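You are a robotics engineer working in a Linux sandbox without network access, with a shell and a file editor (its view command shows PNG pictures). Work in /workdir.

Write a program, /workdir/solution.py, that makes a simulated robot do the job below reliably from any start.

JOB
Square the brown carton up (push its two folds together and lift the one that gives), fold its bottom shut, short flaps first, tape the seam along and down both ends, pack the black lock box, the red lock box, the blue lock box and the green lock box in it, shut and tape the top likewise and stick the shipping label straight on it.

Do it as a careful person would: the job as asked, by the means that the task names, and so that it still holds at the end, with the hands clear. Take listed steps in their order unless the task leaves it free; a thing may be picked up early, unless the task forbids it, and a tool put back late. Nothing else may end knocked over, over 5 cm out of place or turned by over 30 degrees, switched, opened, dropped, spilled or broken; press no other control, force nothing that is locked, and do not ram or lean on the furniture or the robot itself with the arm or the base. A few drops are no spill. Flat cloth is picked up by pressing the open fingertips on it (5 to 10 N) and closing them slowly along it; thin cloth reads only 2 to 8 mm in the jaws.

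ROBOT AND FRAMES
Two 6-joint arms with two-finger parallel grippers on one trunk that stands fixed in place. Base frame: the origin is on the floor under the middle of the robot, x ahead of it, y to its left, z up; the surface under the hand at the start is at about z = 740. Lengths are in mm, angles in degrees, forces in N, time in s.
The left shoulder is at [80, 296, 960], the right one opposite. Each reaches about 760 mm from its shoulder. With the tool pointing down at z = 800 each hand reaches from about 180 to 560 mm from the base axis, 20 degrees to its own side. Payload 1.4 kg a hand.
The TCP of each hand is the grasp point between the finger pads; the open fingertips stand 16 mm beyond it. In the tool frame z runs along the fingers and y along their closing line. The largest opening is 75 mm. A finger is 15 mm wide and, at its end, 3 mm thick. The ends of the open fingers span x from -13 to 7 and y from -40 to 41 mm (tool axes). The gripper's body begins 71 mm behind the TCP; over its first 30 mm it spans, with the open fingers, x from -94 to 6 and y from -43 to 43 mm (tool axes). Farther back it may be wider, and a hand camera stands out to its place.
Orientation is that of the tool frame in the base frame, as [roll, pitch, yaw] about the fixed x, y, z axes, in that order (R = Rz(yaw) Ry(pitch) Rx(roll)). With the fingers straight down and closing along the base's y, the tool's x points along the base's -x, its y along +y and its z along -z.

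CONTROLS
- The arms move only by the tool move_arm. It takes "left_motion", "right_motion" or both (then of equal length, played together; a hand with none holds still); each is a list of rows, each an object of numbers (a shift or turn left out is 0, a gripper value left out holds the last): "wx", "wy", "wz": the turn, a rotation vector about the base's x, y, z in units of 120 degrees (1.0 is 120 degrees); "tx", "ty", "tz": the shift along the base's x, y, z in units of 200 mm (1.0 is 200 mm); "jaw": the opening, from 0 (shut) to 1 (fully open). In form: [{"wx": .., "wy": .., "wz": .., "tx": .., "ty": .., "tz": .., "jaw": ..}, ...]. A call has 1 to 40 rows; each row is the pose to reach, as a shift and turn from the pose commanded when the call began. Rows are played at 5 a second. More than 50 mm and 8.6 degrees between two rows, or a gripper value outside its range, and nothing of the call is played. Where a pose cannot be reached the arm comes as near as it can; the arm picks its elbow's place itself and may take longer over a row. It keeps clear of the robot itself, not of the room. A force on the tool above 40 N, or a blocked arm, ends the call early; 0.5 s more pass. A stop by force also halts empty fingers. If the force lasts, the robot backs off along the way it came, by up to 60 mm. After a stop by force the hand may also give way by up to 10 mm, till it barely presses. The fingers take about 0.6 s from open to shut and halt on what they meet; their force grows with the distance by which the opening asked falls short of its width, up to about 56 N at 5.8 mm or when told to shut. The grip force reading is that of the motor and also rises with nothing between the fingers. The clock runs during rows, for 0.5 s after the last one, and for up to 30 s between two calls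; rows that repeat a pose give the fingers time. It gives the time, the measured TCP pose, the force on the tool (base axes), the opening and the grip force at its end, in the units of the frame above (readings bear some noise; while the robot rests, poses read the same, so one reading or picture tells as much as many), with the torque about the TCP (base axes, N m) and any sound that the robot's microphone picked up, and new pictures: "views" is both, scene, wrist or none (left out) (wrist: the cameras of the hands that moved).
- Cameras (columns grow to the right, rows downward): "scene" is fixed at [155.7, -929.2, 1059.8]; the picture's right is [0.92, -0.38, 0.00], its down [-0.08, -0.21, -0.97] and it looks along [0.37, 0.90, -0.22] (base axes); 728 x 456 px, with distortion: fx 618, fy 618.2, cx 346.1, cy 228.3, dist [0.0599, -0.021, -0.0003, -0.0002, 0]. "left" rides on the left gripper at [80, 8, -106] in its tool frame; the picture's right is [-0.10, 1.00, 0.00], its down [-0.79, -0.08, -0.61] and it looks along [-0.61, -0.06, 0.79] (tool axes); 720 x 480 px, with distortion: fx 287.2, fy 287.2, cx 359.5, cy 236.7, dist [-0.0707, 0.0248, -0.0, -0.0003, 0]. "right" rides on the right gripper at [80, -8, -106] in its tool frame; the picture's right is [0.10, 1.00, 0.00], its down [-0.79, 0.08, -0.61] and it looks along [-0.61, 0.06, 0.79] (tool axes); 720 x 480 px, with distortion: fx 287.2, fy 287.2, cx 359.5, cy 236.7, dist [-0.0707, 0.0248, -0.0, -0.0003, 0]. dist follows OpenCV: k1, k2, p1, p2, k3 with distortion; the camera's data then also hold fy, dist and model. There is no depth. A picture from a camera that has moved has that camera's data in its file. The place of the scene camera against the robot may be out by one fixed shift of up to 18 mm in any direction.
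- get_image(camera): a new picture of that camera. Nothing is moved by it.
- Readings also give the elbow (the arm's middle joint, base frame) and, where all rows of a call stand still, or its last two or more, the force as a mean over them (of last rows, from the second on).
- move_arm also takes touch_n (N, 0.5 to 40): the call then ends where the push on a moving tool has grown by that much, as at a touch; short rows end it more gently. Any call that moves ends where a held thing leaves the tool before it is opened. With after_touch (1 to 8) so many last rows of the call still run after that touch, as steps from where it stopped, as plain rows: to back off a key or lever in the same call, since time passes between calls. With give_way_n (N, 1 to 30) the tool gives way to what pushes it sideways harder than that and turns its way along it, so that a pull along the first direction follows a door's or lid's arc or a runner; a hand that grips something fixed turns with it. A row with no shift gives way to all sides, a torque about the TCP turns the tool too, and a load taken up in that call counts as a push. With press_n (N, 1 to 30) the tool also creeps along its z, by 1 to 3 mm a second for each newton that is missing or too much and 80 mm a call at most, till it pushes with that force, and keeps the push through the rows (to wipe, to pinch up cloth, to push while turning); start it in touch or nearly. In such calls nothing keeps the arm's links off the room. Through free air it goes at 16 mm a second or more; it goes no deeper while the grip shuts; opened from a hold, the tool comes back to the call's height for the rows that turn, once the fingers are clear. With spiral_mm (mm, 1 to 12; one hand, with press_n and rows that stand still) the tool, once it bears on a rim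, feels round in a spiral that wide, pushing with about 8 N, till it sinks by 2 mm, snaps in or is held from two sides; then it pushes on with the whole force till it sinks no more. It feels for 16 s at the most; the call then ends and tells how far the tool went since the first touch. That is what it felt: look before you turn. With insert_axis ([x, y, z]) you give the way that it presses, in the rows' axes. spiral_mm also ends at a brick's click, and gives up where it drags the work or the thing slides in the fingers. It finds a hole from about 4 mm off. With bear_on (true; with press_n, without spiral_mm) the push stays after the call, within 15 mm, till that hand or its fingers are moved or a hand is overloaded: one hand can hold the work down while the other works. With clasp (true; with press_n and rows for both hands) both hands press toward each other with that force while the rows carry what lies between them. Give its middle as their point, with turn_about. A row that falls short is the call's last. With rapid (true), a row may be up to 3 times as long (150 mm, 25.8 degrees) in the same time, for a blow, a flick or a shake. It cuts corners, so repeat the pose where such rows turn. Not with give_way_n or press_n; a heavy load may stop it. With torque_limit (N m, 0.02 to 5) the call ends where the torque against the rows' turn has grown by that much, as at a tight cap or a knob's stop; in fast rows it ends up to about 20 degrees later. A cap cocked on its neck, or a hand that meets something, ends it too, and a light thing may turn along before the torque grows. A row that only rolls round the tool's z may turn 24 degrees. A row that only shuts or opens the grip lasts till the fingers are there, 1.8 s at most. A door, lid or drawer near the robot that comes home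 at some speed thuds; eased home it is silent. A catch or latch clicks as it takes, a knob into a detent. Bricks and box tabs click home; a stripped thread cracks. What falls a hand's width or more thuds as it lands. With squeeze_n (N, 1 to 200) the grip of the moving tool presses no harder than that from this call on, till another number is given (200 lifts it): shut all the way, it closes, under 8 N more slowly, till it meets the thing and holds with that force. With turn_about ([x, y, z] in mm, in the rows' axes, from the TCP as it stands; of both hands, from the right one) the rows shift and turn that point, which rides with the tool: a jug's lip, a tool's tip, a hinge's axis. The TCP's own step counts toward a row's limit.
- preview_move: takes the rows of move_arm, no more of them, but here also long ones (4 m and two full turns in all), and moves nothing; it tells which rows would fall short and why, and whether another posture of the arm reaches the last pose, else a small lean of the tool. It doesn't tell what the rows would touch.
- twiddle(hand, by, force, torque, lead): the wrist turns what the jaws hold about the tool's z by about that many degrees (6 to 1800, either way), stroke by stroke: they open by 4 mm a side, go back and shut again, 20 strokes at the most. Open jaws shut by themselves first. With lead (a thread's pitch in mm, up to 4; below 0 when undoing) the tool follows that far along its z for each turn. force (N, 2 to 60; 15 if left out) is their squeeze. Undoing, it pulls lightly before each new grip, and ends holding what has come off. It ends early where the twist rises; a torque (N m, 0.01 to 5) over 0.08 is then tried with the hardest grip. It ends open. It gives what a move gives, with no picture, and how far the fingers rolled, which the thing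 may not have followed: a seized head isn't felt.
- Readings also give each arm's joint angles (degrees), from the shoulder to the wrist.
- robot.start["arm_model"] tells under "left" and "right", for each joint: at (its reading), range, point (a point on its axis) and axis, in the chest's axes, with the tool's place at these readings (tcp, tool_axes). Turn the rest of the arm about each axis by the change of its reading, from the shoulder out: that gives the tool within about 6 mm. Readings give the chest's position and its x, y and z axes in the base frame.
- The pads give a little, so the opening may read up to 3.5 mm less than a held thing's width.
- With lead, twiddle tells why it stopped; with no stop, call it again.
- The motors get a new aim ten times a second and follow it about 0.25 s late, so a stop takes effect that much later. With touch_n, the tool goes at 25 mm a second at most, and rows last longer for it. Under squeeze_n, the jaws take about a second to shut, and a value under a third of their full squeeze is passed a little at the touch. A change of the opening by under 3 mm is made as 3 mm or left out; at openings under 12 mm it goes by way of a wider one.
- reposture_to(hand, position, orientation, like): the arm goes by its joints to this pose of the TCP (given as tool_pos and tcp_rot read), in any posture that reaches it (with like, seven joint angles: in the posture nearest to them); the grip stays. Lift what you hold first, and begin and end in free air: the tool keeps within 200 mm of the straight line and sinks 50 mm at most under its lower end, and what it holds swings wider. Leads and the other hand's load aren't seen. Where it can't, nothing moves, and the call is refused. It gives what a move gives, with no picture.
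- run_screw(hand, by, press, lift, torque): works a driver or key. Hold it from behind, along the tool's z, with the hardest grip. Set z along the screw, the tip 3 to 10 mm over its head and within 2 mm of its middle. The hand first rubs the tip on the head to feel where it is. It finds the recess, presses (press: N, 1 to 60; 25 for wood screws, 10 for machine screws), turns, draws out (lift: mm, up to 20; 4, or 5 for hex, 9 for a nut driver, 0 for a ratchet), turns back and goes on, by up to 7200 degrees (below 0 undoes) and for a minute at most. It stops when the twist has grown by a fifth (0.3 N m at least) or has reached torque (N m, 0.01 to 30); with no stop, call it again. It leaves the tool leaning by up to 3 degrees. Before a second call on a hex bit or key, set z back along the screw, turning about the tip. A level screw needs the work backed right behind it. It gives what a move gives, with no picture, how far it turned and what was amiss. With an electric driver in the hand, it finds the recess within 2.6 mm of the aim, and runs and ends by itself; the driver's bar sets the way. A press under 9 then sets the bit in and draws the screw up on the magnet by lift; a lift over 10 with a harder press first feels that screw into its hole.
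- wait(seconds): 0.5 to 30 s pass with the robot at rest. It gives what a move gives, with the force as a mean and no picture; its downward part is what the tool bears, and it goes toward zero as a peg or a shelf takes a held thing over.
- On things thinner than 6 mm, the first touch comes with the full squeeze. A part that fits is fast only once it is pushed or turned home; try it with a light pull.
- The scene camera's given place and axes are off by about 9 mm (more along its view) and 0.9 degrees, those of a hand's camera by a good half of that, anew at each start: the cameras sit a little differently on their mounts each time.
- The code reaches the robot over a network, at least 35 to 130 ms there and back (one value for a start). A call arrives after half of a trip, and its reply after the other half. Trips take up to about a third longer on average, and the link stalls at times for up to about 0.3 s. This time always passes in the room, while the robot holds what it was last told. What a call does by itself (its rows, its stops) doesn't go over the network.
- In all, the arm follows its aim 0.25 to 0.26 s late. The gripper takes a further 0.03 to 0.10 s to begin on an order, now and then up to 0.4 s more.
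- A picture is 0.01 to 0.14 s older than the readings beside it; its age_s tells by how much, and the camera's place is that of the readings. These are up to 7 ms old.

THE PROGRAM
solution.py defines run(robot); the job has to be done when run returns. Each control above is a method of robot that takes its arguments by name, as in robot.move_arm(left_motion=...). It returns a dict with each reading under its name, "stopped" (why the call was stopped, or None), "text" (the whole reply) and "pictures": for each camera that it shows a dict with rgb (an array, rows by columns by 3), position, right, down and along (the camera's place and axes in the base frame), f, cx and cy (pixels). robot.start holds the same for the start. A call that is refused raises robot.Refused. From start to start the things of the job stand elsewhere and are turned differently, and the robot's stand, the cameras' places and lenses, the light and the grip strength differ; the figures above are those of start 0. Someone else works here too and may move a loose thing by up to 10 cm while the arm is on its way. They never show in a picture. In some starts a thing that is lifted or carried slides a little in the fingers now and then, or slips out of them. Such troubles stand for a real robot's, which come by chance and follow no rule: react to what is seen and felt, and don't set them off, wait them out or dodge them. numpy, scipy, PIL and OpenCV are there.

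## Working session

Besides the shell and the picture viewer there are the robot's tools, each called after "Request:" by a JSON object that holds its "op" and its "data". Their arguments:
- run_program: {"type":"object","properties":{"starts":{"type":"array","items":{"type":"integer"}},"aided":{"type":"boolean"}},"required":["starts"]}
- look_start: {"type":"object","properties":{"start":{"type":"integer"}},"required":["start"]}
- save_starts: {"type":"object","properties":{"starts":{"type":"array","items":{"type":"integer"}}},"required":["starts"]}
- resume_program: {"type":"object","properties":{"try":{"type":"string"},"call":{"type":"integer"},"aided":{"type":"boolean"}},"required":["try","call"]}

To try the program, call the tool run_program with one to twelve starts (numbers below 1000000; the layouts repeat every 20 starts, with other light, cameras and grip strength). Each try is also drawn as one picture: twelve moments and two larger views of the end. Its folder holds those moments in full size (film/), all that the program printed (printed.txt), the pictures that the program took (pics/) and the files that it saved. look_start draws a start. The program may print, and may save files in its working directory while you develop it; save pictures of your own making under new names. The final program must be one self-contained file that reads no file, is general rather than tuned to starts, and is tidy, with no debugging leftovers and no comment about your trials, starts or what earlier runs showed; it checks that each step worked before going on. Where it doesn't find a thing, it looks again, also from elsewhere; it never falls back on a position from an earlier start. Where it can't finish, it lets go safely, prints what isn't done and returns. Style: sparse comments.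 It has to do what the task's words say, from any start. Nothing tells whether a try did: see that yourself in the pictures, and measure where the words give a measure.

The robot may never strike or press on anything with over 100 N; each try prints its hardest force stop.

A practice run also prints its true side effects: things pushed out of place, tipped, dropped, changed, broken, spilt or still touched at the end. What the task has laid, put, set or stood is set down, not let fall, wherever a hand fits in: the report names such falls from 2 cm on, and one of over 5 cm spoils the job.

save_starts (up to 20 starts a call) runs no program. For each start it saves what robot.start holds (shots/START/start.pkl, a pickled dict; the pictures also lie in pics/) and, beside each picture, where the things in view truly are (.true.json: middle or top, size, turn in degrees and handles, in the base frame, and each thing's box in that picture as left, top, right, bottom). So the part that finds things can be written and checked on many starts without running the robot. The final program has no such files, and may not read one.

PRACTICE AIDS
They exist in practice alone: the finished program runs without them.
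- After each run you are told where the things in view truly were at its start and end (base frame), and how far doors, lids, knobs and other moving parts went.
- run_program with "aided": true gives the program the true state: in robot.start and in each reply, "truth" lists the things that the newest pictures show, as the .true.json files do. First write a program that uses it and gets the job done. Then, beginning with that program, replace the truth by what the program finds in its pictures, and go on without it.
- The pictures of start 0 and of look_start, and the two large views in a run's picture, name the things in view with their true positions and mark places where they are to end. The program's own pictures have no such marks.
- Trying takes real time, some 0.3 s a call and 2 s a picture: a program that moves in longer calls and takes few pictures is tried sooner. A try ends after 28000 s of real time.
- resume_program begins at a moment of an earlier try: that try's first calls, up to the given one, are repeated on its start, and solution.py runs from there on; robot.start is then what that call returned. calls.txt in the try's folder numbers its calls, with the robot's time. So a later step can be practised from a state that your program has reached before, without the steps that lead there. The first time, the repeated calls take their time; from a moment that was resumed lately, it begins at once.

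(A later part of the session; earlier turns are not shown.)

```bash
cd /workdir/dev; cat fold.py pack.py
```

```text
SHORT_STEPS = np.array([-22, -22, 0, 20, 35, 50, 70, 90, 105, 118])
LONG_STEPS = np.array([-15, -15, 0, 15, 30, 44, 58, 74, 90])
PINCH_STEPS = np.array([0, 15, 27, 38, 45, 52])
HOLD_STEPS, HOLD_WIDTH = np.array([10, 10, 28, 45, 60, 75, 90]), 40
SPREAD = 70
FOOT = np.array([-52, 0, -16.5])
SHORT_FLAPS = ('carton inside', 'carton flap 090', 'carton flap 270')


class FoldJob(GunJob):
    def set_flaps(self, *flaps):
        self.put_carton(self.carton, flaps, self.below)

    def flap_ways(self, side, angles, along, both=False):
        """Ways of pushing a flap through these angles with the shut fingertips, or both spread along it, and how good each is."""
        inward, sideways, roll, change = combinations(np.arange(-40, 41, 10), [0] if both else np.arange(-45, 46, 15),
                                                      np.arange(0, 360, 180 if both else 30), [0, .5])
        lean = 1 - change[:, None] * np.clip(angles / angles[-1], 0, 1)
        R = turn(Y, inward[:, None] * lean) @ turn(X, sideways[:, None] * lean) @ (DOWN @ turn(Z, roll))[:, None]
        ways = self.on_flap(side, angles, along, self.carton[:3, :3] @ turn(Z, side) @ R)
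        ways[:, 0, 2, 3] += 45
        self.info = np.c_[inward, sideways, roll, change]
        return ways, -np.abs(inward - 25 + angles[2]) / 6 - np.abs(sideways) / 15

    def foot_ways(self, side):
        """Ways of pressing both short flaps down with the long edge of the fingers, leaving room for one long flap."""
        lean, way_round, skew, x = combinations(np.arange(-40, 41, 10), [90, -90], [-20, -10, 0, 10, 20], [-10, -20, -30])
        R = turn(Y, lean) @ turn(Z, way_round + skew) @ DOWN @ turn(Y, 34)
        feet = self.carton @ pose(R=turn(Z, side)) @ tip_at(x[:, None] * X + (TALL / 2 - 8) * Z, R, FOOT)
        self.info = np.c_[lean, way_round, skew, x]
        return shifted(feet[:, None], np.array([95, 45, 0, 0, 0, 0, 30, 95])[:, None] * Z), -np.abs(lean) / 10 - np.abs(skew) / 10

    def pinch_ways(self, side):
        """Ways of taking a flap by a corner, turning it inward and letting it go."""
        end, y, swing, roll = combinations([1, -1], [70, 80, 90, 98], np.arange(30, 81, 10), [90, -90])
        grips = pose(np.c_[0 * y, end * y, 0 * y + 56], turn(X, -end * swing) @ DOWN @ turn(Z, roll))
        ways = self.carton @ flap_pose(side, np.r_[0, PINCH_STEPS, PINCH_STEPS[2]]) @ grips[:, None]
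        ways[:, [0, -1]] = ways[:, [0, -1]] @ pose(-65 * Z)
        self.info = np.c_[end, y, swing, roll]
        return ways, -np.abs(y - 80) / 10

    def hold_ways(self, side):
        """Ways of pressing the last flap down and holding both, a finger on either side of the seam."""
        tilt, way_round, y = combinations(np.arange(20, 61, 5), [90, -90], [40, 50, 60, 70, 80])
        R = self.carton[:3, :3] @ turn(-X, tilt) @ turn(Z, way_round) @ DOWN
        tips = apply(self.carton @ flap_pose(side, HOLD_STEPS), [3.5, 0, 55]) - (HOLD_WIDTH / 2 + 1.5) * self.carton[:3, :3] @ heading(side)
        tips[0, 2] += 45
        self.hinfo = np.c_[tilt, way_round, y]
        return tip_at(tips + y[:, None, None] * self.carton[:3, 1], R[:, None], [0, 0, 15]), -np.abs(tilt - 45) / 10 - y / 3

    def plan_long(self):
        options, flaps = [], self.flaps.values()
        for side in (0, 180):
            ways, bonus = self.pinch_ways(side); wi = self.info
            feet, ease = self.foot_ways(side); fi = self.info
            self.set_flaps(-5, 98, -5, 98)
            ranks = {'left': self.ranked('left', ways, ('carton inside', f'carton flap {side:03}'), 4, bonus, most=6, count=80)}
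            self.set_flaps(*np.roll([42, 90, -10, 90], side // 90))
            ranks['right'] = self.ranked('right', feet, SHORT_FLAPS, 0, ease, most=8, count=40)
            score, i, j = self.pair({'right': feet, 'left': ways[:, [0, 1, 1, 2, 3, 4, 4, 4]]}, ranks)
            if i is not None:
                options.append((score, side, ways[i], feet[j], wi[i], fi[j]))
        self.set_flaps(*flaps)
        return sorted(options, key=lambda o: -o[0])

    def bear(self, side, angle, force):
        return -force * (self.carton @ flap_pose(side, angle))[:3, 0]

    def plan_short(self):
        ways, ranks, info = {}, {}, {}
        for h, side in zip(HANDS, (90, 270)):
            ways[h], bonus = self.flap_ways(side, SHORT_STEPS, 0, h == 'left')
            ranks[h] = self.ranked(h, ways[h], SHORT_FLAPS, SPREAD * (h == 'left'), bonus, count=60)
            info[h] = self.info
        score, i, j = self.pair(ways, ranks, (SPREAD, 0))
        if i is None:
            raise Failed('no room to fold the short flaps')
        print('short', score, info['left'][i], info['right'][j])
        return {'left': ways['left'][i], 'right': ways['right'][j]}

    def fold_short(self):
        """Both short flaps are pushed over at once, so that the forces cancel; spread fingers keep the walls square."""
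        for attempt in range(4):
            ways = self.plan_short()
            at = lambda k: {h: ways[h][k] for h in HANDS}
            if self.arrive(at(0), self.find_carton, jaw={'left': SPREAD, 'right': 0}):
                break
        else:
            raise Failed('the carton does not stay in its place')
        self.go(**at(1), speed=80)
        self.go(**at(2), speed=40)
        for k, force in enumerate((4.5, 4.5, 4.5, 3.5, 2.5, 2.5, 2.5), 3):
            push = {h: self.bear(side, SHORT_STEPS[k], force) for h, side in zip(HANDS, (90, 270))}
            self.go(**at(k), speed=45, push=push, hold=1 + 15 * (k == len(SHORT_STEPS) - 1))
            self.state(self.count, SHORT_STEPS[k], *[apply(inv(self.arms[h].goal), self.arms[h].tip) - TIP for h in HANDS], self.left.exerted(), self.right.exerted())
        self.go(**at([8, 7, 6]), speed=70, push={h: 0 * Z for h in HANDS})
        self.go(**{h: self.above(h, 60) for h in HANDS})
        self.set_flaps(0, 70, 0, 70)
        self.find_carton()

    def fold_long(self):
        """The right hand keeps the short flaps down while the left turns a long one over them; then the last one follows."""
        for attempt in range(4):
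            options = self.plan_long()
            if not options:
                raise Failed('no room to fold the long flaps')
            score, side, pinch, foot = options[0][:4]
            print(score, side, *options[0][4:])
            if self.arrive({'left': pinch[0], 'right': foot[0]}, self.find_carton, jaw={'right': 0, 'left': 30}):
                break
        else:
            raise Failed('the carton does not stay in its place')
        self.right.point = FOOT
        self.go(left=pinch[1], right=foot[1], speed=60)
        self.go(left=pinch[1], right=foot[2], speed=40, push={'right': -4 * Z}, jaw={'left': 0}, squeeze_n=40, hold=2)
        self.state(self.count, 'foot', self.right.exerted())
        self.go(left=pinch[2:5], spin=20, push={'left': -3 * Z}, hold=1)
        self.go(right=foot[-1], speed=80, push={'right': 0 * Z})
        self.right.point = TIP
        self.go(left=pinch[5:7], spin=20)
        self.state(self.count, 'turned')
        self.set_flaps(*np.roll([PINCH_STEPS[-1], 88, 0, 88], side // 90))
        way, hold = self.plan_last(side)
        self.push_last(180 - side, way)
        self.go(left=pinch[5:2:-1], spin=25, push={'left': 0 * Z})
        self.stay('left', jaw={'left': 26}, hold=2)
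        self.go(left=pinch[7], speed=60)
        self.state(self.count, 'let go')
        self.set_flaps(*np.roll([28, 90, 90, 90], side // 90))
        self.hold_shut(side, self.carton @ hold)
        self.go(right=self.above('right', 60), push={'right': 0 * Z})
        self.state(self.count, 'held', self.left.exerted())
        self.find_carton(hands=('right',))

    def plan_last(self, side):
        """In the carton's frame: the right fingertips' way on the flap opposite, and the left ones' way to hold both down."""
        other = 180 - side
        y = np.interp(LONG_STEPS, [45, 90], [0, 1])
        ways, bonus = zip(*[self.flap_ways(other, LONG_STEPS, (a + (b - a) * y) * (1 - other / 90)) for a, b in ((20, -20), (0, -20), (-20, -35))])
        ways, bonus = np.concatenate(ways), np.concatenate([b - 2 * k for k, b in enumerate(bonus)])
        ranks = {'right': self.ranked('right', ways, SHORT_FLAPS + (f'carton flap {other:03}', f'carton wall {other}'), 0, bonus, False, 8, 120)}
        holds, bonus = self.hold_ways(side)
        ranks['left'] = self.ranked('left', holds, 'carton', HOLD_WIDTH, bonus)
        score, i, j = self.pair({'left': holds, 'right': ways[:, [-1] * len(HOLD_STEPS)]}, ranks, (HOLD_WIDTH, 0))
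        if i is None:
            raise Failed('no room to fold the last flap')
        print('last', score, self.hinfo[i], self.info[j % len(self.info)], j // len(self.info))
        return inv(self.carton) @ ways[j], inv(self.carton) @ holds[i]

    def push_last(self, side, way):
        """The fingertips stay a little ahead of the flap and press harder where it lags. The left hand's pinch tells how the carton yields."""
        pinch, force, k = self.left.goal, 7., 3
        grip, across = apply(inv(self.carton), self.left.tip), self.carton[:3, 0] @ self.left.now[:3, :3]
        self.travel(right=self.carton @ way[0])
        self.go(right=self.carton @ way[1], speed=80)
        self.go(right=self.carton @ way[2], speed=40)
        for step in range(12):
            push = self.bear(side, LONG_STEPS[k], force)
            self.go(left=pinch, right=self.carton @ way[k], speed=45, push={'right': push, 'left': -push * [1, 1, 0] - 3 * Z}, hold=1)
            K = place([*self.left.tip[:2], bearing(self.left.now[:3, :3] @ across)], self.carton[2, 3]) @ pose(grip * [-1, -1, 0])
            self.put_carton(K, self.flaps.values(), self.below)
            x, y, z = apply(inv(self.carton @ flap_pose(side, LONG_STEPS[k])), apply(self.right.now, [-1.5, 0, 12]))
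            lag = np.degrees(np.arctan2(x - 6, z))
            self.state(self.count, LONG_STEPS[k], 'lag', round(lag), 'r', round(z), round(force, 1), placing(self.carton), self.left.exerted(), self.right.exerted())
            force = np.clip(force + lag / 6, 6, 12)
            k += lag < 8
            if k == len(way):
                return self.stay('right', push={'right': -10 * Z})
        raise Failed('the last flap does not fold')

    def hold_shut(self, side, way):
        self.travel(left=way[0], jaw={'left': HOLD_WIDTH})
        self.go(left=way[1:3], speed=60)
        for k, force in enumerate((3.5, 6, 6.5), 3):
            self.go(left=way[k], speed=45, push={'left': self.bear(side, HOLD_STEPS[k], force)})
            self.state(self.count, self.left.exerted())
        self.go(left=way[-1], speed=30, push={'left': -15 * Z}, hold=2)
        self.set_flaps(90, 90, 90, 90)


TIP_CORNERS = np.array([[x, y, 16.] for x in (-7, 6.5) for y in (-3, 3)])


SLOTS = ((False, -1), (False, 1), (True, -1), (True, 1))


class PackJob(FoldJob):
    def lay_down(self, goal, force=11., pivot=np.array([-48., 0, 0])):
        """Lifts the standing carton between two fingertips, so that it swings over, and lays it down with its open end near."""
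        K = self.carton
        first, last = K @ pose(pivot), goal @ pose([-pivot[0], 0, -pivot[2]], turn(Y, 90))
        path = blend(first, last, [0, .3, .4, 1, 1])
        path[1:-1, 2, 3] = TABLE + np.array([160, 182, 140])
        azimuth, tilt, roll = combinations(np.arange(-60, 61, 15), np.arange(30, 59, 7), np.arange(0, 360, 15))
        ways, ranks, points = {}, {}, {}
        for h, s in SIDE.items():
            R = facing(azimuth - 90 * s, tilt, 0, roll)
            depth = s * R[:, 1] @ TIP_CORNERS.T
            points[h], depth = TIP_CORNERS[depth.argmin(1)], np.sort(depth, 1)
            holds = tip_at(s * LONG / 2 * Y, R, points[h])
            ways[h] = path[[0, 0, 1, 2, 3, 4, 4]] @ shifted(holds[:, None], s * np.array([25, 0, 0, 0, 0, 0, 25])[:, None] * Y)
            body = hand_balls(h, 0)
            off = s * apply(holds[:, None], body[:, :3])[..., 1] - body[:, 3] - LONG / 2
            free = np.flatnonzero((off > .1 * (16 - body[:, 2]) - 4).all(1))
            bonus = 6 * np.minimum(depth[:, 1] - depth[:, 0], 1.5) - np.abs(azimuth) / 20
            ranks[h] = [(score, free[i]) for score, i in self.ranked(h, ways[h][free], 'carton', 0, bonus[free], count=40)]
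        score, *chosen = self.pair(ways, ranks)
        if chosen[0] is None:
            raise Failed('no hold to turn the carton over by')
        print('lay', score, [(azimuth[i], tilt[i], roll[i]) for i in chosen], [r[0] for r in ranks.values()])
        at = lambda k: {h: ways[h][i, k] for h, i in zip(HANDS, chosen)}
        inward = lambda F, n: {h: -n * s * F[:3, 1] for h, s in SIDE.items()}
        if not self.arrive(at(0), self.find_carton, jaw={h: 0 for h in HANDS}):
            return
        for h, i in zip(HANDS, chosen):
            self.arms[h].point = points[h][i]
        self.go(**at(1), speed=25)
        self.go(**at(1), rows=8, push=inward(first, force), hold=1)
        self.go(**at([2, 3]), speed=25, push=inward(path[2], force), hold=8)
        self.go(**at([4, 5]), speed=30, push=inward(last, force))
        self.go(**at(5), rows=6, push=inward(last, 0))
        self.go(**at(6), speed=50)
        self.state()
        self.left.point = self.right.point = TIP
        self.put_carton(goal, (0, 0, 0, 0), 4)
        self.end = 'top'
        self.find_carton()

    def turn_over(self):
        for attempt in range(4):
            self.make_room([self.zone])
            self.lay_down(carton_pose(*placing(self.work @ pose(36 * X))))
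            if self.carton[2, 2] < .5:
                return self.stand_up()
        raise Failed('the carton cannot be turned over')

    def inside(self, x, y, z, tilt, yaw):
        """A box in the carton, by its middle and that middle's height over the table."""
        x, y, z, tilt, yaw = np.broadcast_arrays(x, y, z - TALL / 2 - self.below, tilt, yaw)
        return self.carton @ pose(np.stack([x, y, z], -1), turn(-Y, tilt) @ turn(Z, yaw)) @ pose(-18 * Z)

    def slot_ways(self, far, end):
        """The right hand's grips and ways that lower a box into one end of the carton, best first."""
        found = []
        tilt, entry, skew, way_round, y = (a[:, None] for a in combinations([12, 16, 20] if far else [0, 4, 8], [0, 10, 20], [-5, 0, 5], [90, -90], [30, 42]))
        share = np.array([0, .2, .5, 1, 1])
        B = self.inside(share * (29 if far else tilt - 10), end * (y + (55 - y) * share), np.array([190, 150, 110, 75, 31]), entry + (tilt - entry) * share, way_round + skew)
        for lean, offset in zip(*combinations([-15, -5, 5, 10, 15, 25], [-24, -12, 0, 12, 24])):
            grip = box_grip(lean, offset)
            self.right.held = np.c_[apply(inv(grip), BOX_BALLS[:, :3]), BOX_BALLS[:, 3]]
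            bonus = -np.abs(tilt / 4 - 3 * far) - np.abs(skew) / 2 - abs(offset) / 12
            found += [(score, grip, B[i] @ grip, (lean, offset, *(a[i, 0] for a in (tilt, entry, skew, way_round, y))))
                      for score, i in self.ranked('right', B @ grip, ('carton inside', 'table'), 64, bonus[:, 0], most=8, count=10)[:1]]
        self.right.held = np.zeros((0, 4))
        return sorted(found, key=lambda f: -f[0])

    def draw_near(self, end):
        """The shut fingers draw the box at this end to the near wall."""
        held = inv(self.carton) @ self.right.goal
        tilt, y = (a[:, None] for a in combinations([4, 8, 12, 16], [-10, 0, 10, 20]))
        x, y, z = np.broadcast_arrays([38, 38, -10, -4], apply(held, TIP)[1] + end * y, np.array([65, 31, 31, 65]) - TALL / 2 - self.below)
        ways = self.carton @ tip_at(np.stack([x, y, z], -1), turn(-Y, tilt) @ held[:3, :3])
        found = self.ranked('right', ways, 'carton inside', 0, -np.abs(y[:, 0] - 55 * end) / 10, most=8)
        print('draw', found[:1])
        if found:
            self.go(right=ways[found[0][1], 0], jaw={'right': 0}, hold=2)
            self.go(right=ways[found[0][1], 1:], speed=50)

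    def pack(self, colour, slot):
        for attempt in range(3):
            self.locate()
            self.find_box(colour)
            options = self.slot_ways(*slot)
            if not options:
                raise Failed('no way into the carton')
            options = [o for o in options if o[0] > options[0][0] - 4]
            print(colour, [(round(o[0]), o[3]) for o in options])
            grips = pose(R=turn(Z, [0, 180.]))[:, None] @ np.array([o[1] for o in options])
            found = self.ranked('right', self.over(self.boxes[colour] @ grips.reshape(-1, 4, 4)), (colour, 'table'), 75, np.tile([o[0] for o in options], 2), most=10)
            if found:
                break
            self.move_box(colour, self.free_places(colour, options[0][1]))
        else:
            raise Failed(f'the {colour} box cannot be taken')
        twin, i = divmod(found[0][1], len(options))
        grip, way = options[i][1:3]
        self.boxes[colour] = self.boxes[colour] @ pose(R=turn(Z, 180. * twin))
        self.park('left')
        self.take_box('right', colour, grip)
        self.travel(right=way[0])
        self.show_box('right', colour, grip)
        self.go(right=way[1:4], speed=70, spin=25)
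        self.go(right=way[4], speed=40, hold=1)
        self.show_box('right', colour, grip)
        self.stay('right', jaw={'right': 63}, hold=2)
        self.right.held = np.zeros((0, 4))
        self.go(right=way[3], speed=90)
        if not slot[0]:
            self.draw_near(slot[1])
        self.go(right=way[2::-1], speed=90, views='wrist')
        self.show_box('right', colour, grip)
        self.state()
```

```bash
cd /workdir/dev; cat sight.py; cat s.sh dr.sh; cat dr.py 2>/dev/null | head -80
```

```text
class Plan(View):
    """What most pictures show on one level, as seen from straight above."""

    def __init__(self, views, z, step=2.):
        self.grid, self.step = level_grid(z, step, (-80, -800), (900, 520)), step
        weights = np.zeros((5,) + self.grid.shape[:2], np.float32)
        tones = np.zeros(weights.shape + (3,), np.int16)
        for view in views:
            tone, seen = view.sample(self.grid, view.tone)
            steep = seen / ((self.grid - view.T[:3, 3]) ** 2).sum(-1) * (view.T[2, 3] - z)
            i, j = np.nonzero(steep > weights.min(0))
            slot = weights[:, i, j].argmin(0)
            weights[slot, i, j], tones[slot, i, j] = steep[i, j], tone[i, j]
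        tones = np.where(weights[..., None] > 0, tones, np.take_along_axis(tones, weights.argmax(0)[None, ..., None], 0))
        self.tone, self.free = np.sort(tones, 0)[2], (weights.max(0) > 0).astype(np.uint8)

    def project(self, P):
        return (P[..., :2] - self.grid[0, 0, :2]) / [self.step, -self.step]

    def sight(self, P):
        return 0 * P - 1e4 * Z, np.full(P.shape[:-1], self.step)


def ramp(x, zero, one):
    return np.clip((x - zero) / (one - zero), 0, 1)


def like_card(t):
    return ramp(t[..., 0] - t[..., 1], .18, .36) * ramp(np.abs(t[..., 0] + .62 * t[..., 1]), .2, .1)


def like_paper(t):
    return ramp(np.hypot(t[..., 0], t[..., 1] + .05), .3, .12)


def like_tape(t):
    return ramp(t[..., 0] - t[..., 1], 0, .3)


def like_blue(t):
    return ramp(t[..., 1] - t[..., 0], .12, .32) * ramp(t[..., 1], -.02, .06)


def like_table(t):
    return ramp(t[..., 0], -.04, -.09) * ramp(t[..., 0], -.4, -.3) * ramp(t[..., 1], .06, 0)


def contrast(inner, outer):
    return np.sqrt(((inner - outer) ** 2) @ np.array([3, 3, 1], np.float32))


class Shape:
    """A thing as convex faces that follow from some values (first x, y, yaw), each face with the colour to be expected on it."""

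    def __init__(self, faces, likes, step, doubt=(30, 30, 20)):
        self.faces = faces if callable(faces) else lambda p: apply(place(p), np.array(faces))
        self.likes, self.step, self.doubt = likes, step, np.array(doubt, float)

    def likeness(self, face, inner, outer):
        like = lambda t: np.choose(np.minimum(face, len(self.likes) - 1), [f(t) for f in self.likes])
        return like(inner) * (inner[..., 2] > outer[..., 2] if self.likes[0] is like_paper else 1 - .7 * like(outer))

    def rims(self, view, faces, spacing):
        """Points on the outlines in view: each one's face, its weights of the corners, and the way out across the line of sight."""
        count, corners = faces.shape[:2]
        edges = np.roll(faces, -1, 1) - faces
        parts = np.maximum(norm(edges, axis=-1) / spacing + .5, 1).astype(int).ravel()
        first = np.repeat(np.arange(len(parts)), parts)
        share = np.concatenate([(np.arange(n) + .5) / n for n in parts])[:, None]
        face, eye = first // corners, np.eye(count * corners)
        W = eye[first] * (1 - share) + eye[face * corners + (first + 1) % corners] * share
        P = W @ faces.reshape(-1, 3)
        ray = unit(view.sight(P)[0])
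        out = unit(np.cross(edges.reshape(-1, 3)[first], ray) + 1e-9)
        lean = (out * (P - faces.mean(1)[face])).sum(1)
        out *= np.sign(lean)[:, None]
        P = P + 3 * out
        normals = unit(np.cross(edges[:, 0], edges[:, corners // 4]))
        back = (P @ normals.T - (faces[:, 0] * normals).sum(1)) / (ray @ normals.T + 1e-9)
        Q = P[:, None] - back[..., None] * ray[:, None]
        within = ((Q[:, :, None] - faces) * np.cross(normals[:, None], edges)).sum(-1).min(-1) > 0
        kind = np.minimum(np.arange(count), len(self.likes) - 1)
        keep = ~(within & (back > np.where(kind[face, None] == kind, -20, 8))).any(1) & (np.abs(lean) > 2)
        return face[keep], W[keep], out[keep]

    def search(self, views, guess, span, turns, count=1):
        """The best places and yaws on a grid round a guess."""
        shifts = np.transpose(combinations(*[np.arange(-(s // self.step), s // self.step + 1) * self.step for s in np.broadcast_to(span, 2)], [0.]))
        scores = np.zeros((len(turns), len(shifts)))
        for row, angle in zip(scores, turns):
            faces = self.faces(guess + angle * (np.arange(len(guess)) == 2))
            for view in views:
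                face, W, out = self.rims(view, faces, 4 * self.step)
                P = W @ faces.reshape(-1, 3)
                for k in range(0, len(shifts) if len(P) else 0, 4000):
                    (inner, a), (outer, b) = [view.tones(P + s * self.step * out + shifts[k:k + 4000, None]) for s in (-.8, .8)]
                    row[k:k + 4000] += (self.likeness(face, inner, outer) * np.tanh(2 * contrast(inner, outer)) * (a & b)).mean(1)
        found = []
        for n in range(count):
            i, j = np.unravel_index(scores.argmax(), scores.shape)
            found.append(guess + np.r_[shifts[j, :2], turns[i], np.zeros(len(guess) - 3)])
            scores[:, norm(shifts - shifts[j], axis=1) < 35] = -1
        return found

    def fit(self, views, guess):
        """Draws the outlines onto the edges in the pictures. Gives the values, the share of the outline in view that was met, and the length met."""
        p, spacing = np.array(guess, float), min(self.step, 8)
        across = np.linspace(-1, 1, 33)[:, None]
        for reach in np.geomspace(1.3 * self.step, 2, 5):
            faces, rows = self.faces(p), []
            for view in views:
                face, W, out = self.rims(view, faces, spacing)
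                if not len(face):
                    continue
                P = W @ faces.reshape(-1, 3)
                pixel = view.sight(P)[1]
                t, half = (reach + pixel) * across, np.maximum(pixel, reach / 14)
                (deep, _), (inner, a), (outer, b), (beyond, _) = [view.tones(P + (t + s * half)[..., None] * out) for s in (-2.2, -1, 1, 2.2)]
                edge = contrast(inner, outer) * self.likeness(face, deep, beyond)
                peak = np.argmax(np.sqrt(edge) * (1 - .5 * across ** 2), 0), np.arange(len(P))
                crest = np.maximum(edge - .7 * edge[peak], 0) * (np.abs(t - t[peak]) < 2 * half)
                target = (P * out).sum(1) + (crest * t).sum(0) / (crest.sum(0) + 1e-9)
                strength = ramp(edge[peak], .04, .3) * (peak[0] % 32 > 0)
                rows.append([x[(a & b)[10:23].all(0)] for x in (W, out, target, strength, .4 + .6 * pixel)])
            if sum(len(r[0]) for r in rows) < 6:
                return p, 0., 0.
            W, out, target, strength, noise = map(np.concatenate, zip(*rows))
            miss = lambda p: (W @ self.faces(p).reshape(-1, 3) * out).sum(1) - target
            J = np.array([miss(p + d) - miss(p - d) for d in .5 * np.eye(len(p))]).T
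            for width in reach / np.array([1, 2, 3, 5]):
                r = miss(p)
                w = strength / (noise + width / 3) ** 2 / (1 + (r / (noise + width)) ** 2) ** 2 / 2
                p = p - np.linalg.solve(J.T * w @ J + np.diag(self.doubt ** -2), J.T @ (w * r) + (p - guess) / self.doubt ** 2)
        met = ramp(strength, 0, .4) * ramp(np.abs(miss(p)) / noise, 4, 2)
        return p, met.mean(), met.sum() * spacing

    def spot(self, views, guess, least, span=120, turns=np.arange(-48, 49, 6), right=lambda p: True):
        """The values that fit best, near a guess or else within a span of it; None where too little of the outline is met."""
        guess = np.array(guess, float)
        fits = [self.fit(views, guess)]
        if fits[0][1] < (1 + least[0]) / 2 or fits[0][2] < least[1] or not right(fits[0][0]):
            fits += [self.fit(views, p) for p in self.search(views, guess, span, turns, 4)]
        self.fits = fits = [f for f in fits if right(f[0])]
        fits = [f for f in fits if f[1] > least[0] and f[2] > least[1]]
        return max(fits, key=lambda f: f[1] * f[2])[0] if fits else None

    def stays(self, views, known):
        """Whether pictures from close by agree with the known values."""
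        p, share, length = Shape(self.faces, self.likes, self.step, np.r_[4, 4, 2, self.doubt[3:] / 6]).fit(views, known)
        self.fits = [(p, share, length)]
        print('   stays', (p - known)[:3], round(share, 2), round(length))
        return share > .6 and length > 250 and norm((p - known)[:3] * [1, 1, 2]) < 9

    def carried(self, view, F, doubt, slips):
        """The true pose of a thing in the hand that should be at F and may have slipped by one of the given amounts."""
        local = self.faces(np.zeros(3)) - TABLE * Z
        moved = lambda p: F @ pose(p[:3], turn(p[3:]))
        free = Shape(lambda p: apply(moved(p), local), self.likes, self.step, doubt)
        p, share, length = max((free.fit([view], np.array(slip, float)) for slip in slips), key=lambda f: f[1] * f[2])
        return moved(p), share, length


def place(p, z=TABLE):
    return pose([p[0], p[1], z], turn(Z, p[2]))


def placing(T):
    return np.array([T[0, 3], T[1, 3], bearing(T[:3, 0])])


def rectangle(x0, x1, y0, y1, z=0.):
    return np.array([[x0, y0, z], [x1, y0, z], [x1, y1, z], [x0, y1, z]], float)


def ring(corners, parts=4):
    return np.linspace(corners, np.roll(corners, -1, 0), parts, endpoint=False, axis=1).reshape(-1, 3)


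def circle(x, y, z, radius):
    return np.array([[x, y, z] + radius * heading(a) for a in np.arange(16) * 22.5])


BOX_TOP = Shape([rectangle(-43, 43, -23.3, 23.3, 36)], [like_paper], 5)
LABEL_TOP = Shape([rectangle(-38, 38, -57, 57, 75)], [like_paper], 6)
FLAT_CARTON = Shape([rectangle(-119, 119, -40, 109, 9), rectangle(-122, 122, -261, -40, 11)], [like_card], 12)
GUN = Shape([circle(35, 7, 54, 55.3), circle(35, 7, 54, 37.2), ring(rectangle(-154, -24, -29, -10, 46))] +
            [ring(rectangle(-154, -24, 15, 46, y)[:, [0, 2, 1]]) for y in (-29, -10)], [like_tape, like_blue, like_blue], 8)
LEAFLET = Shape([[[-210, -98, 2], [210, -98, 2], [210, 52, 262], [-210, 52, 262]]], [like_paper], 18)
BOX_TONES = {'black': (0, 0), 'red': (.75, -.05), 'blue': (-.33, .45), 'green': (-.45, -.27)}


def box_colour(views, B):
    border = apply(B, ring(rectangle(-45.5, 45.5, -26, 26, 36), 10))[None]
    tones = np.concatenate([t[m] for t, m in (v.tones(border) for v in views)] + [np.zeros((1, 3))])
    return min(BOX_TONES, key=lambda c: np.median(norm(tones[:, :2] - BOX_TONES[c], axis=1)))


def table_outline(plan):
    mask = cv2.morphologyEx(((like_table(plan.tone / 1000) > .5) & (plan.free > 0)).astype(np.uint8), cv2.MORPH_OPEN, np.ones((9, 9)))
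    count, parts, stats, _ = cv2.connectedComponentsWithStats(mask)
    large = np.isin(parts, 1 + np.flatnonzero(stats[1:, cv2.CC_STAT_AREA] > 4000))
    return cv2.convexHull(plan.grid[large][:, :2].astype(np.float32))
#!/bin/bash
# s.sh run starts...: compact logs
cd /workdir; r=$1; shift
for s in "$@"; do echo "== $s"; sed -E 's/^(#[0-9]+) t=.* (heard: .*|stopped: .{0,70}).*$/\1 \2/; s/bb=90 fb=90 lb=90 rb=90//; s/([0-9]\.[0-9][0-9])[0-9]{3,}/\1/g; s/\. / /g; s/\.\]/]/g; s/ +/ /g; s/\[ /[/g; s/ \]/]/g; s/ lock box//; s/brown carton/flat/; s/blue tape gun/gun/' runs/${r}_start$s/out.txt | grep -v "^resumed" | grep -E "${G:-.}" | cut -c1-${W:-170} | tail -n ${T:-200}; tail -n 3 runs/${r}_start$s/printed.txt | cut -c1-200; done
#!/bin/bash
# dr.sh call code run...: dry runs, two at a time
cd /workdir; n=$1; code=$2; shift; shift
printf '%s\n' "$@" | xargs -P 2 -I{} sh -c "timeout 270 python3 dev/dry.py {} $n \"$code\" > /tmp/dry_{}.txt 2>&1"
for r in "$@"; do echo == $r; sed -E 's/([0-9]\.[0-9])[0-9]{4,}/\1/g; s/ +/ /g; s/\[ /[/g; s/\. / /g' /tmp/dry_$r.txt | grep -v "^resumed\|^walls\|in hand" | cut -c1-${W:-150}; done
```

```bash
cd /workdir/dev; cat ed.py; cat dry.py; cat lib.py; ls ../runs | tail -30; df -h /workdir | tail -1; G='^ *[0-9]+ -?[0-9]+ -?[0-9]+ [0-9]+ F|heard|steady' W=150 ./s.sh 066 16 | tail -42
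```

```text
def sub(p, a, b, new):
    p='/workdir/dev/'+p; s=open(p).read(); i=s.index(a); j=s.index(b, i) if b else len(s)
    open(p,'w').write(s[:i]+new+s[j:])
def rep(p, a, b):
    p='/workdir/dev/'+p; s=open(p).read(); assert a in s, a; open(p,'w').write(s.replace(a,b))
# dry run against a perfect robot and perfect sight: dry.py run call [experiment code]
import os, sys
os.makedirs('/tmp/dry%d' % os.getpid(), exist_ok=True); os.chdir('/tmp/dry%d' % os.getpid())
open('out.txt','w').close()
exec(open('/workdir/solution.py').read())
src, n0 = sys.argv[1], int(sys.argv[2])
class Fake:
    Refused = Exception
    def __init__(s):
        l = [l for l in pickle.load(open(f'/workdir/runs/{src}/log2.pkl','rb')) if l['n']==n0][0]; s.start = dict(l['reply']); s.r = dict(s.start)
    def move_arm(s, **a):
        r = dict(s.r); r.pop('pictures', None); r['truth'] = []
        for h in HANDS:
            if h+'_motion' in a:
                T = fk(h, g.arms[h].q)
                r[h+'_tool_pos'] = list(T[:3,3]); r[h+'_tcp_rot'] = list(Rotation.from_matrix(T[:3,:3]).as_euler('xyz', degrees=True))
                n = len(a[h+'_motion']); j = a[h+'_motion'][-1].get('jaw')
                if j is not None: r[h+'_gripper_width'] = 75*j or {20: 55, 200: 22}.get(a.get('squeeze_n'), 3 * ('squeeze_n' in a))
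        r['time'] = round(r['time']+n*.2+.6,1); r['stopped']=None
        s.r = r
        return r
Seeing.seen = lambda s: [0]
def _find(self, name, target, spot, views=(), hands=HANDS, far=330., **options):
    if not views: self.watch(target, hands, far, **options)
    if name == 'carton':
        K = self.carton; return np.array([*K[:2, 3], bearing(K[:3, 1]) - 90, 0, *self.flaps.values()])
    return placing({'flat carton': self.flat, 'tape gun': self.gun}.get(name, self.boxes.get(name.split()[0])))
Seeing.find = _find
Shape.fit = lambda s, v, p: (np.array(p, float), 1, 1000 - abs(p[3]))
Shape.carried = lambda s, v, F, *a: (F, 1, 1000)
Shape.fits = []
Rig.wall_angle = lambda s: 0
Rig.state = Rig.against = Rig.show_box = Rig.show_gun = Rig.frame = Rig.survey = lambda *a: None
Rig.find_carton = Seeing.find_carton; Shape.stays = lambda *a: True
g = Rig(Fake()).resume(src)
g.__dict__.setdefault('home', g.gun); g.__dict__.pop('seen', 0)
try: exec(sys.argv[3]) if len(sys.argv) > 3 else main(g)
except Failed as e: print('FAILED', e)
except Exception as e:
    import traceback; print(traceback.format_exc()[-900:])
_print(open('out.txt').read()[-int(os.environ.get('N', 6000)):], 'end', g.reply['time'], round(time.process_time()), flush=True)
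os._exit(0)
import pickle, json, glob, sys, os
exec(open('/workdir/dev/core.py').read()); exec(open('/workdir/dev/vision.py').read()); exec(open('/workdir/dev/sight.py').read())
np.set_printoptions(precision=1, suppress=True, linewidth=200)
def arms_of(par):
    A={h:ArmModel(h) for h in HANDS}
    for h in HANDS: A[h].par=par[h]
    return A
def load_views(f, arms=None):
    out=[]
    for d in pickle.load(open(f,'rb')):
        v=View.__new__(View); v.__dict__.update(d)
        if arms and v.hand: v.T=arms[v.hand].camera(v.read,v.told)
        out.append(v)
    return out
def truth0(s):
    T={}
    for c in ['scene','left','right']:
        for t in json.load(open(f'/workdir/shots/{s%20}/pics/000_{c}.true.json'))['things']: T[t['name']]=t
    return T
def mosaic(views,z,step=1.,lo=(50,-700),hi=(950,560)):
    G=level_grid(z,step,lo,hi); S=[v.sample(G) for v in views]
    I=np.array([np.where(m[...,None],a,np.nan) for a,m in S],np.float32)
    import warnings; warnings.simplefilter('ignore')
    return np.nan_to_num(np.nanmedian(I,0)).astype(np.uint8), G
exec(open('/workdir/dev/space.py').read()); exec(open('/workdir/dev/motion.py').read())
def shots(run):
    out={}
    for (n,h),d in pickle.load(open(f'/workdir/runs/{run}/shots.pkl','rb')).items():
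        f=f'/workdir/runs/{run}/c{n:03d}_{h}.png'
        if not os.path.exists(f): continue
        v=View.__new__(View); v.__dict__.update(d)
        v.rgb=np.ascontiguousarray(cv2.imread(f)[...,::-1]); v.free=np.full(v.rgb.shape[:2],255,np.uint8)
        v.hide(v.read,finger_hulls(d['width']),7); v.free[355:]=0
        out[n,h[0]]=v
    return out
def logs(run):
    return {l['n']:l for l in pickle.load(open(f'/workdir/runs/{run}/log2.pkl','rb'))}
def plane(v,T,xr,yr,step=.25,tick=10,label=''):
    x,y=np.meshgrid(np.arange(xr[0],xr[1],step),np.arange(yr[1],yr[0],-step))
    im=v.sample(apply(T,np.dstack([x,y,0*x])))[0][...,::-1].copy()
    o=im.copy()
    for a in range(int(np.ceil(xr[0]/tick))*tick,xr[1],tick):
        u=int((a-xr[0])/step); cv2.line(o,(u,0),(u,o.shape[0]),(255,255,0),1)
    for a in range(int(np.ceil(yr[0]/tick))*tick,yr[1],tick):
        u=int((yr[1]-a)/step); cv2.line(o,(0,u),(o.shape[1],u),(255,255,0),1)
    im=cv2.addWeighted(im,.8,o,.2,0)
    for a in range(int(np.ceil(xr[0]/tick/2))*tick*2,xr[1],tick*2): cv2.putText(im,str(a),(int((a-xr[0])/step)+1,10),0,.35,(0,255,255),1)
    for a in range(int(np.ceil(yr[0]/tick/2))*tick*2,yr[1],tick*2): cv2.putText(im,str(a),(0,int((yr[1]-a)/step)-1),0,.35,(0,255,255),1)
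    cv2.putText(im,label,(30,im.shape[0]-6),0,.5,(0,255,255),1)
    return im
def sheet(ims,cols,out='/workdir/v/m.png'):
    H=max(i.shape[0] for i in ims); W=max(i.shape[1] for i in ims)
    M=np.zeros(((len(ims)+cols-1)//cols*H,cols*W,3),np.uint8)
    for k,i in enumerate(ims):
        r,c=divmod(k,cols); M[r*H:r*H+i.shape[0],c*W:c*W+i.shape[1]]=i
    cv2.imwrite(out,M)
class NoRobot:
    start={'left_tool_pos':[317,236,955],'left_tcp_rot':[180,0,180],'right_tool_pos':[317,-99,961],'right_tcp_rot':[180,0,180]}
def model():
    b=Body(NoRobot)
    for a in b.arms.values(): a.par[:]=0; a.par[12:18]=ArmModel.MEAN[12:18]
    return b
for _f in ('find','boxes','job','gun','fold','pack'): exec(open(f'/workdir/dev/{_f}.py').read())
def job():
    b=PackJob(NoRobot)
    for a in b.arms.values(): a.par[:]=0; a.par[12:18]=ArmModel.MEAN[12:18]
    return b
def true_carton(l,end='bottom'):
    s=open('/workdir/dev/rig.py').read(); ns=dict(globals())
    exec('class D:\n'+s[s.index('    def truth(self)'):s.index('    def state(self')],ns)
    d=ns['D'](); d.reply=l['reply']; return d.carton_true(end)
def draw(im,v,pts,col=(0,255,255),closed=True):
    pts=np.asarray(pts,float); pts=np.r_[pts,pts[:1]] if closed else pts
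    for a,b in zip(pts[:-1],pts[1:]):
        u=v.project(np.linspace(a,b,12)); u=u[u[:,0]>-5e3]
        if len(u)>1: cv2.polylines(im,[(u*16).astype(np.int32)],False,col,1,cv2.LINE_AA,4)
def draw_carton(im,v,K,flaps=(0,0,0,0),col=(0,255,255)):
    for side,a in zip(SIDES,flaps):
        h=(LONG if side%180==0 else WIDE)/2
        draw(im,v,apply(K@flap_pose(side,a),[[0,2-h,0],[0,2-h,FLAP],[0,h-2,FLAP],[0,h-2,0]]),col)
        draw(im,v,apply(K@flap_pose(side,0),[[0,-h,0],[0,-h,-TALL],[0,h,-TALL],[0,h,0]]),col)
def draw_box(im,v,B,col=(255,0,255)):
    draw(im,v,apply(B,[[x*47.5,y*28,36] for x,y in ((1,1),(1,-1),(-1,-1),(-1,1))]),col)
058_start0
059_start0
060_start0
061_start0
062_start0
063_start1
063_start11
063_start16
063_start18
063_start19
063_start5
063_start8
064_start0
064_start11
064_start16
064_start2
064_start5
064_start8
065_start0
065_start11
065_start16
065_start19
065_start5
065_start8
066_start0
066_start11
066_start16
066_start19
066_start5
066_start8
/dev/vda        252G  3.7G   78G   5% /
 144 -125 -25 0 F [5.7 1.1 1.1] err [-1.6 -1 -0.5] bias [-3.5 0 0] trim [-0.5 0.4 2.9] K [426.1 -134.4 861.1] yaw 48.9 
#145 heard: rip
 145 -125 -4 0 F [1.3 -0.5 -1.3] err [74 5.5 12.1] bias [-3.5 0 0] trim [-0.5 -2.9 -4.3] K [423.6 -133.2 861.1] yaw 48.5 
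#146 heard: snap, rip
 146 -126 -2 1 F [-0.1 0.6 -0.1] err [1.1 -5.6 -1.3] bias [-3.5 0 0] trim [-1.2 0.5 -3.5] K [423.6 -133.2 861.1] yaw 48.5 
 147 -122 19 2 F [-0.1 0.3 0.4] err [0 -0.4 -6] bias [-3.5 0 0] trim [-1.2 0.7 0.1] K [423.6 -133.2 861.1] yaw 48.5 
 148 -100 19 4 F [-0.1 -0.1 -0] err [-1.3 0 -0] bias [-3.5 0 0] trim [-0.4 0.7 0.1] K [423.6 -133.2 861.1] yaw 48.5 
 149 -98 13 5 F [-0.2 -0.6 -2.4] err [3.1 4.3 -4.3] bias [-3.5 0 -4.3] trim [-2.2 -1.9 0.1] K [423.6 -133.2 861.1] yaw 48.5 
 150 -98 12 5 F [-0.3 -1.6 -7.6] err [2.7 3.2 0.5] bias [-3.5 0 -3.9] trim [-3.8 -3.8 0.1] K [423.6 -133.2 861.1] yaw 48.5 
#151 heard: rip
 151 -75 12 7 F [0.4 0 -6] err [-10.6 -3.8 0] bias [-3.5 0 -3.9] trim [2.5 -1.5 0.1] K [423.6 -133.2 861.1] yaw 48.5 
#152 heard: rip
 152 -50 12 8 F [0.4 -0.2 -6.3] err [-4.2 -1.1 -0.2] bias [-3.5 0 -4] trim [5 -0.9 0.1] K [423.6 -133.2 861.1] yaw 48.5 
#153 heard: rip
 153 -35 12 9 F [0.3 -0.3 -6.2] err [-0.1 -0.2 0.2] bias [-3.5 0 -3.8] trim [5.1 -0.7 0.1] K [423.6 -133.2 861.1] yaw 48.5 
#154 heard: rip
 154 -20 12 10 F [0.4 -0.1 -5.9] err [-0.9 -0.5 -0.3] bias [-3.5 0 -4.2] trim [5.6 -0.5 0.1] K [423.6 -133.2 861.1] yaw 48.5 
steady 12.62 10.0 80 280 50 300
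 158 steady [0.4 -0.4 -15.5] [78.8 -51.2 5.8] K [423.6 -133.2 861.1] yaw 48.5 
#159 heard: rip
 159 10 12 17 F [0.3 -0.2 -6] err [1.8 1.8 -0.5] bias [-3.5 0 -4.6] trim [4.5 -1.5 0.1] K [423.7 -133.5 861.1] yaw 48.7 
#160 heard: rip
 160 40 12 24 F [0.5 0.2 -5.6] err [-0.4 1.3 -0.1] bias [-3.5 0 -4.8] trim [4.8 -2.3 0.1] K [423.7 -133.5 861.1] yaw 48.7 
#161 heard: rip, rip
 161 70 12 32 F [1.1 0.9 -4.7] err [-2.1 2.3 -0.3] bias [-3.5 0 -5.1] trim [6 -3.7 0.1] K [423.7 -133.5 861.1] yaw 48.7 
#162 heard: rip
 162 96 12 38 F [0.7 0.1 -5.5] err [-1.6 2 0.3] bias [-3.5 0 -4.8] trim [7 -4.9 0.1] K [423.7 -133.5 861.1] yaw 48.7 
 163 108 17 42 F [0.4 0.5 0.9] err [6.9 -3.7 -1.5] bias [-3.5 0 -4.8] trim [2.8 -2.7 1] K [423.7 -133.5 861.1] yaw 48.7 
 164 133 14 44 F [0.4 0.7 0.8] err [3.3 -2 -1.4] bias [-3.5 0 -4.8] trim [0.9 -1.5 1.8] K [423.7 -133.5 861.1] yaw 48.7 
 165 135 -8 46 F [0.1 -0 0.9] err [2.7 -1.4 2.3] bias [0 0 -4.8] trim [-0.7 -0.7 0.4] K [423.7 -133.5 861.1] yaw 48.7 
 166 126 -8 47 F [-0.9 0.4 0.8] err [-1.8 0.3 0.1] bias [-1.8 0 -4.8] trim [-0.7 -0.8 0.4] K [424.1 -133.4 861.1] yaw 48.9 
#167 heard: rip
 167 125 -8 47 F [-6.3 -0.1 0.6] err [4.4 -2.1 -3.9] bias [0.2 0 -4.8] trim [-0.7 0.4 2.7] K [424.1 -133.4 861.1] yaw 48.9 
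 168 125 -25 47 F [-6.6 -0.9 0.3] err [3.4 -0.6 2.9] bias [2.2 0 -4.8] trim [-0.7 0.8 1] K [424.1 -133.4 861.1] yaw 48.9 
#169 heard: rip
 169 125 -45 47 F [-6.3 -0.4 0.4] err [1.6 0.7 0] bias [3.8 0 -4.8] trim [-0.7 0.4 1] K [424.1 -133.4 861.1] yaw 48.9 
#170 heard: rip
 170 125 -65 47 F [-6.5 -0.9 0] err [-0.1 1.1 0.9] bias [3.7 0 -4.8] trim [-0.7 -0.3 0.4] K [424.1 -133.4 861.1] yaw 48.9 
 171 125 -65 41 F [-5.1 0 -0.3] err [-1 0.1 -1.4] bias [3.7 0 -4.8] trim [-0.7 -0.3 1.3] K [424.1 -133.4 861.1] yaw 48.9 
#172 heard: snap
 172 126 -65 36 F [-6 -1.4 -1.9] err [0.1 -0.2 0.6] bias [3.7 0 -4.8] trim [-0.7 -0.2 0.9] K [424.1 -133.4 861.1] yaw 48.9 
 173 135 -65 36 F [0 0.7 0.4] err [2.3 -2.6 0.1] bias [3.7 0 -4.8] trim [-2.1 1.4 0.8] K [424.1 -133.4 861.1] yaw 48.9 
```

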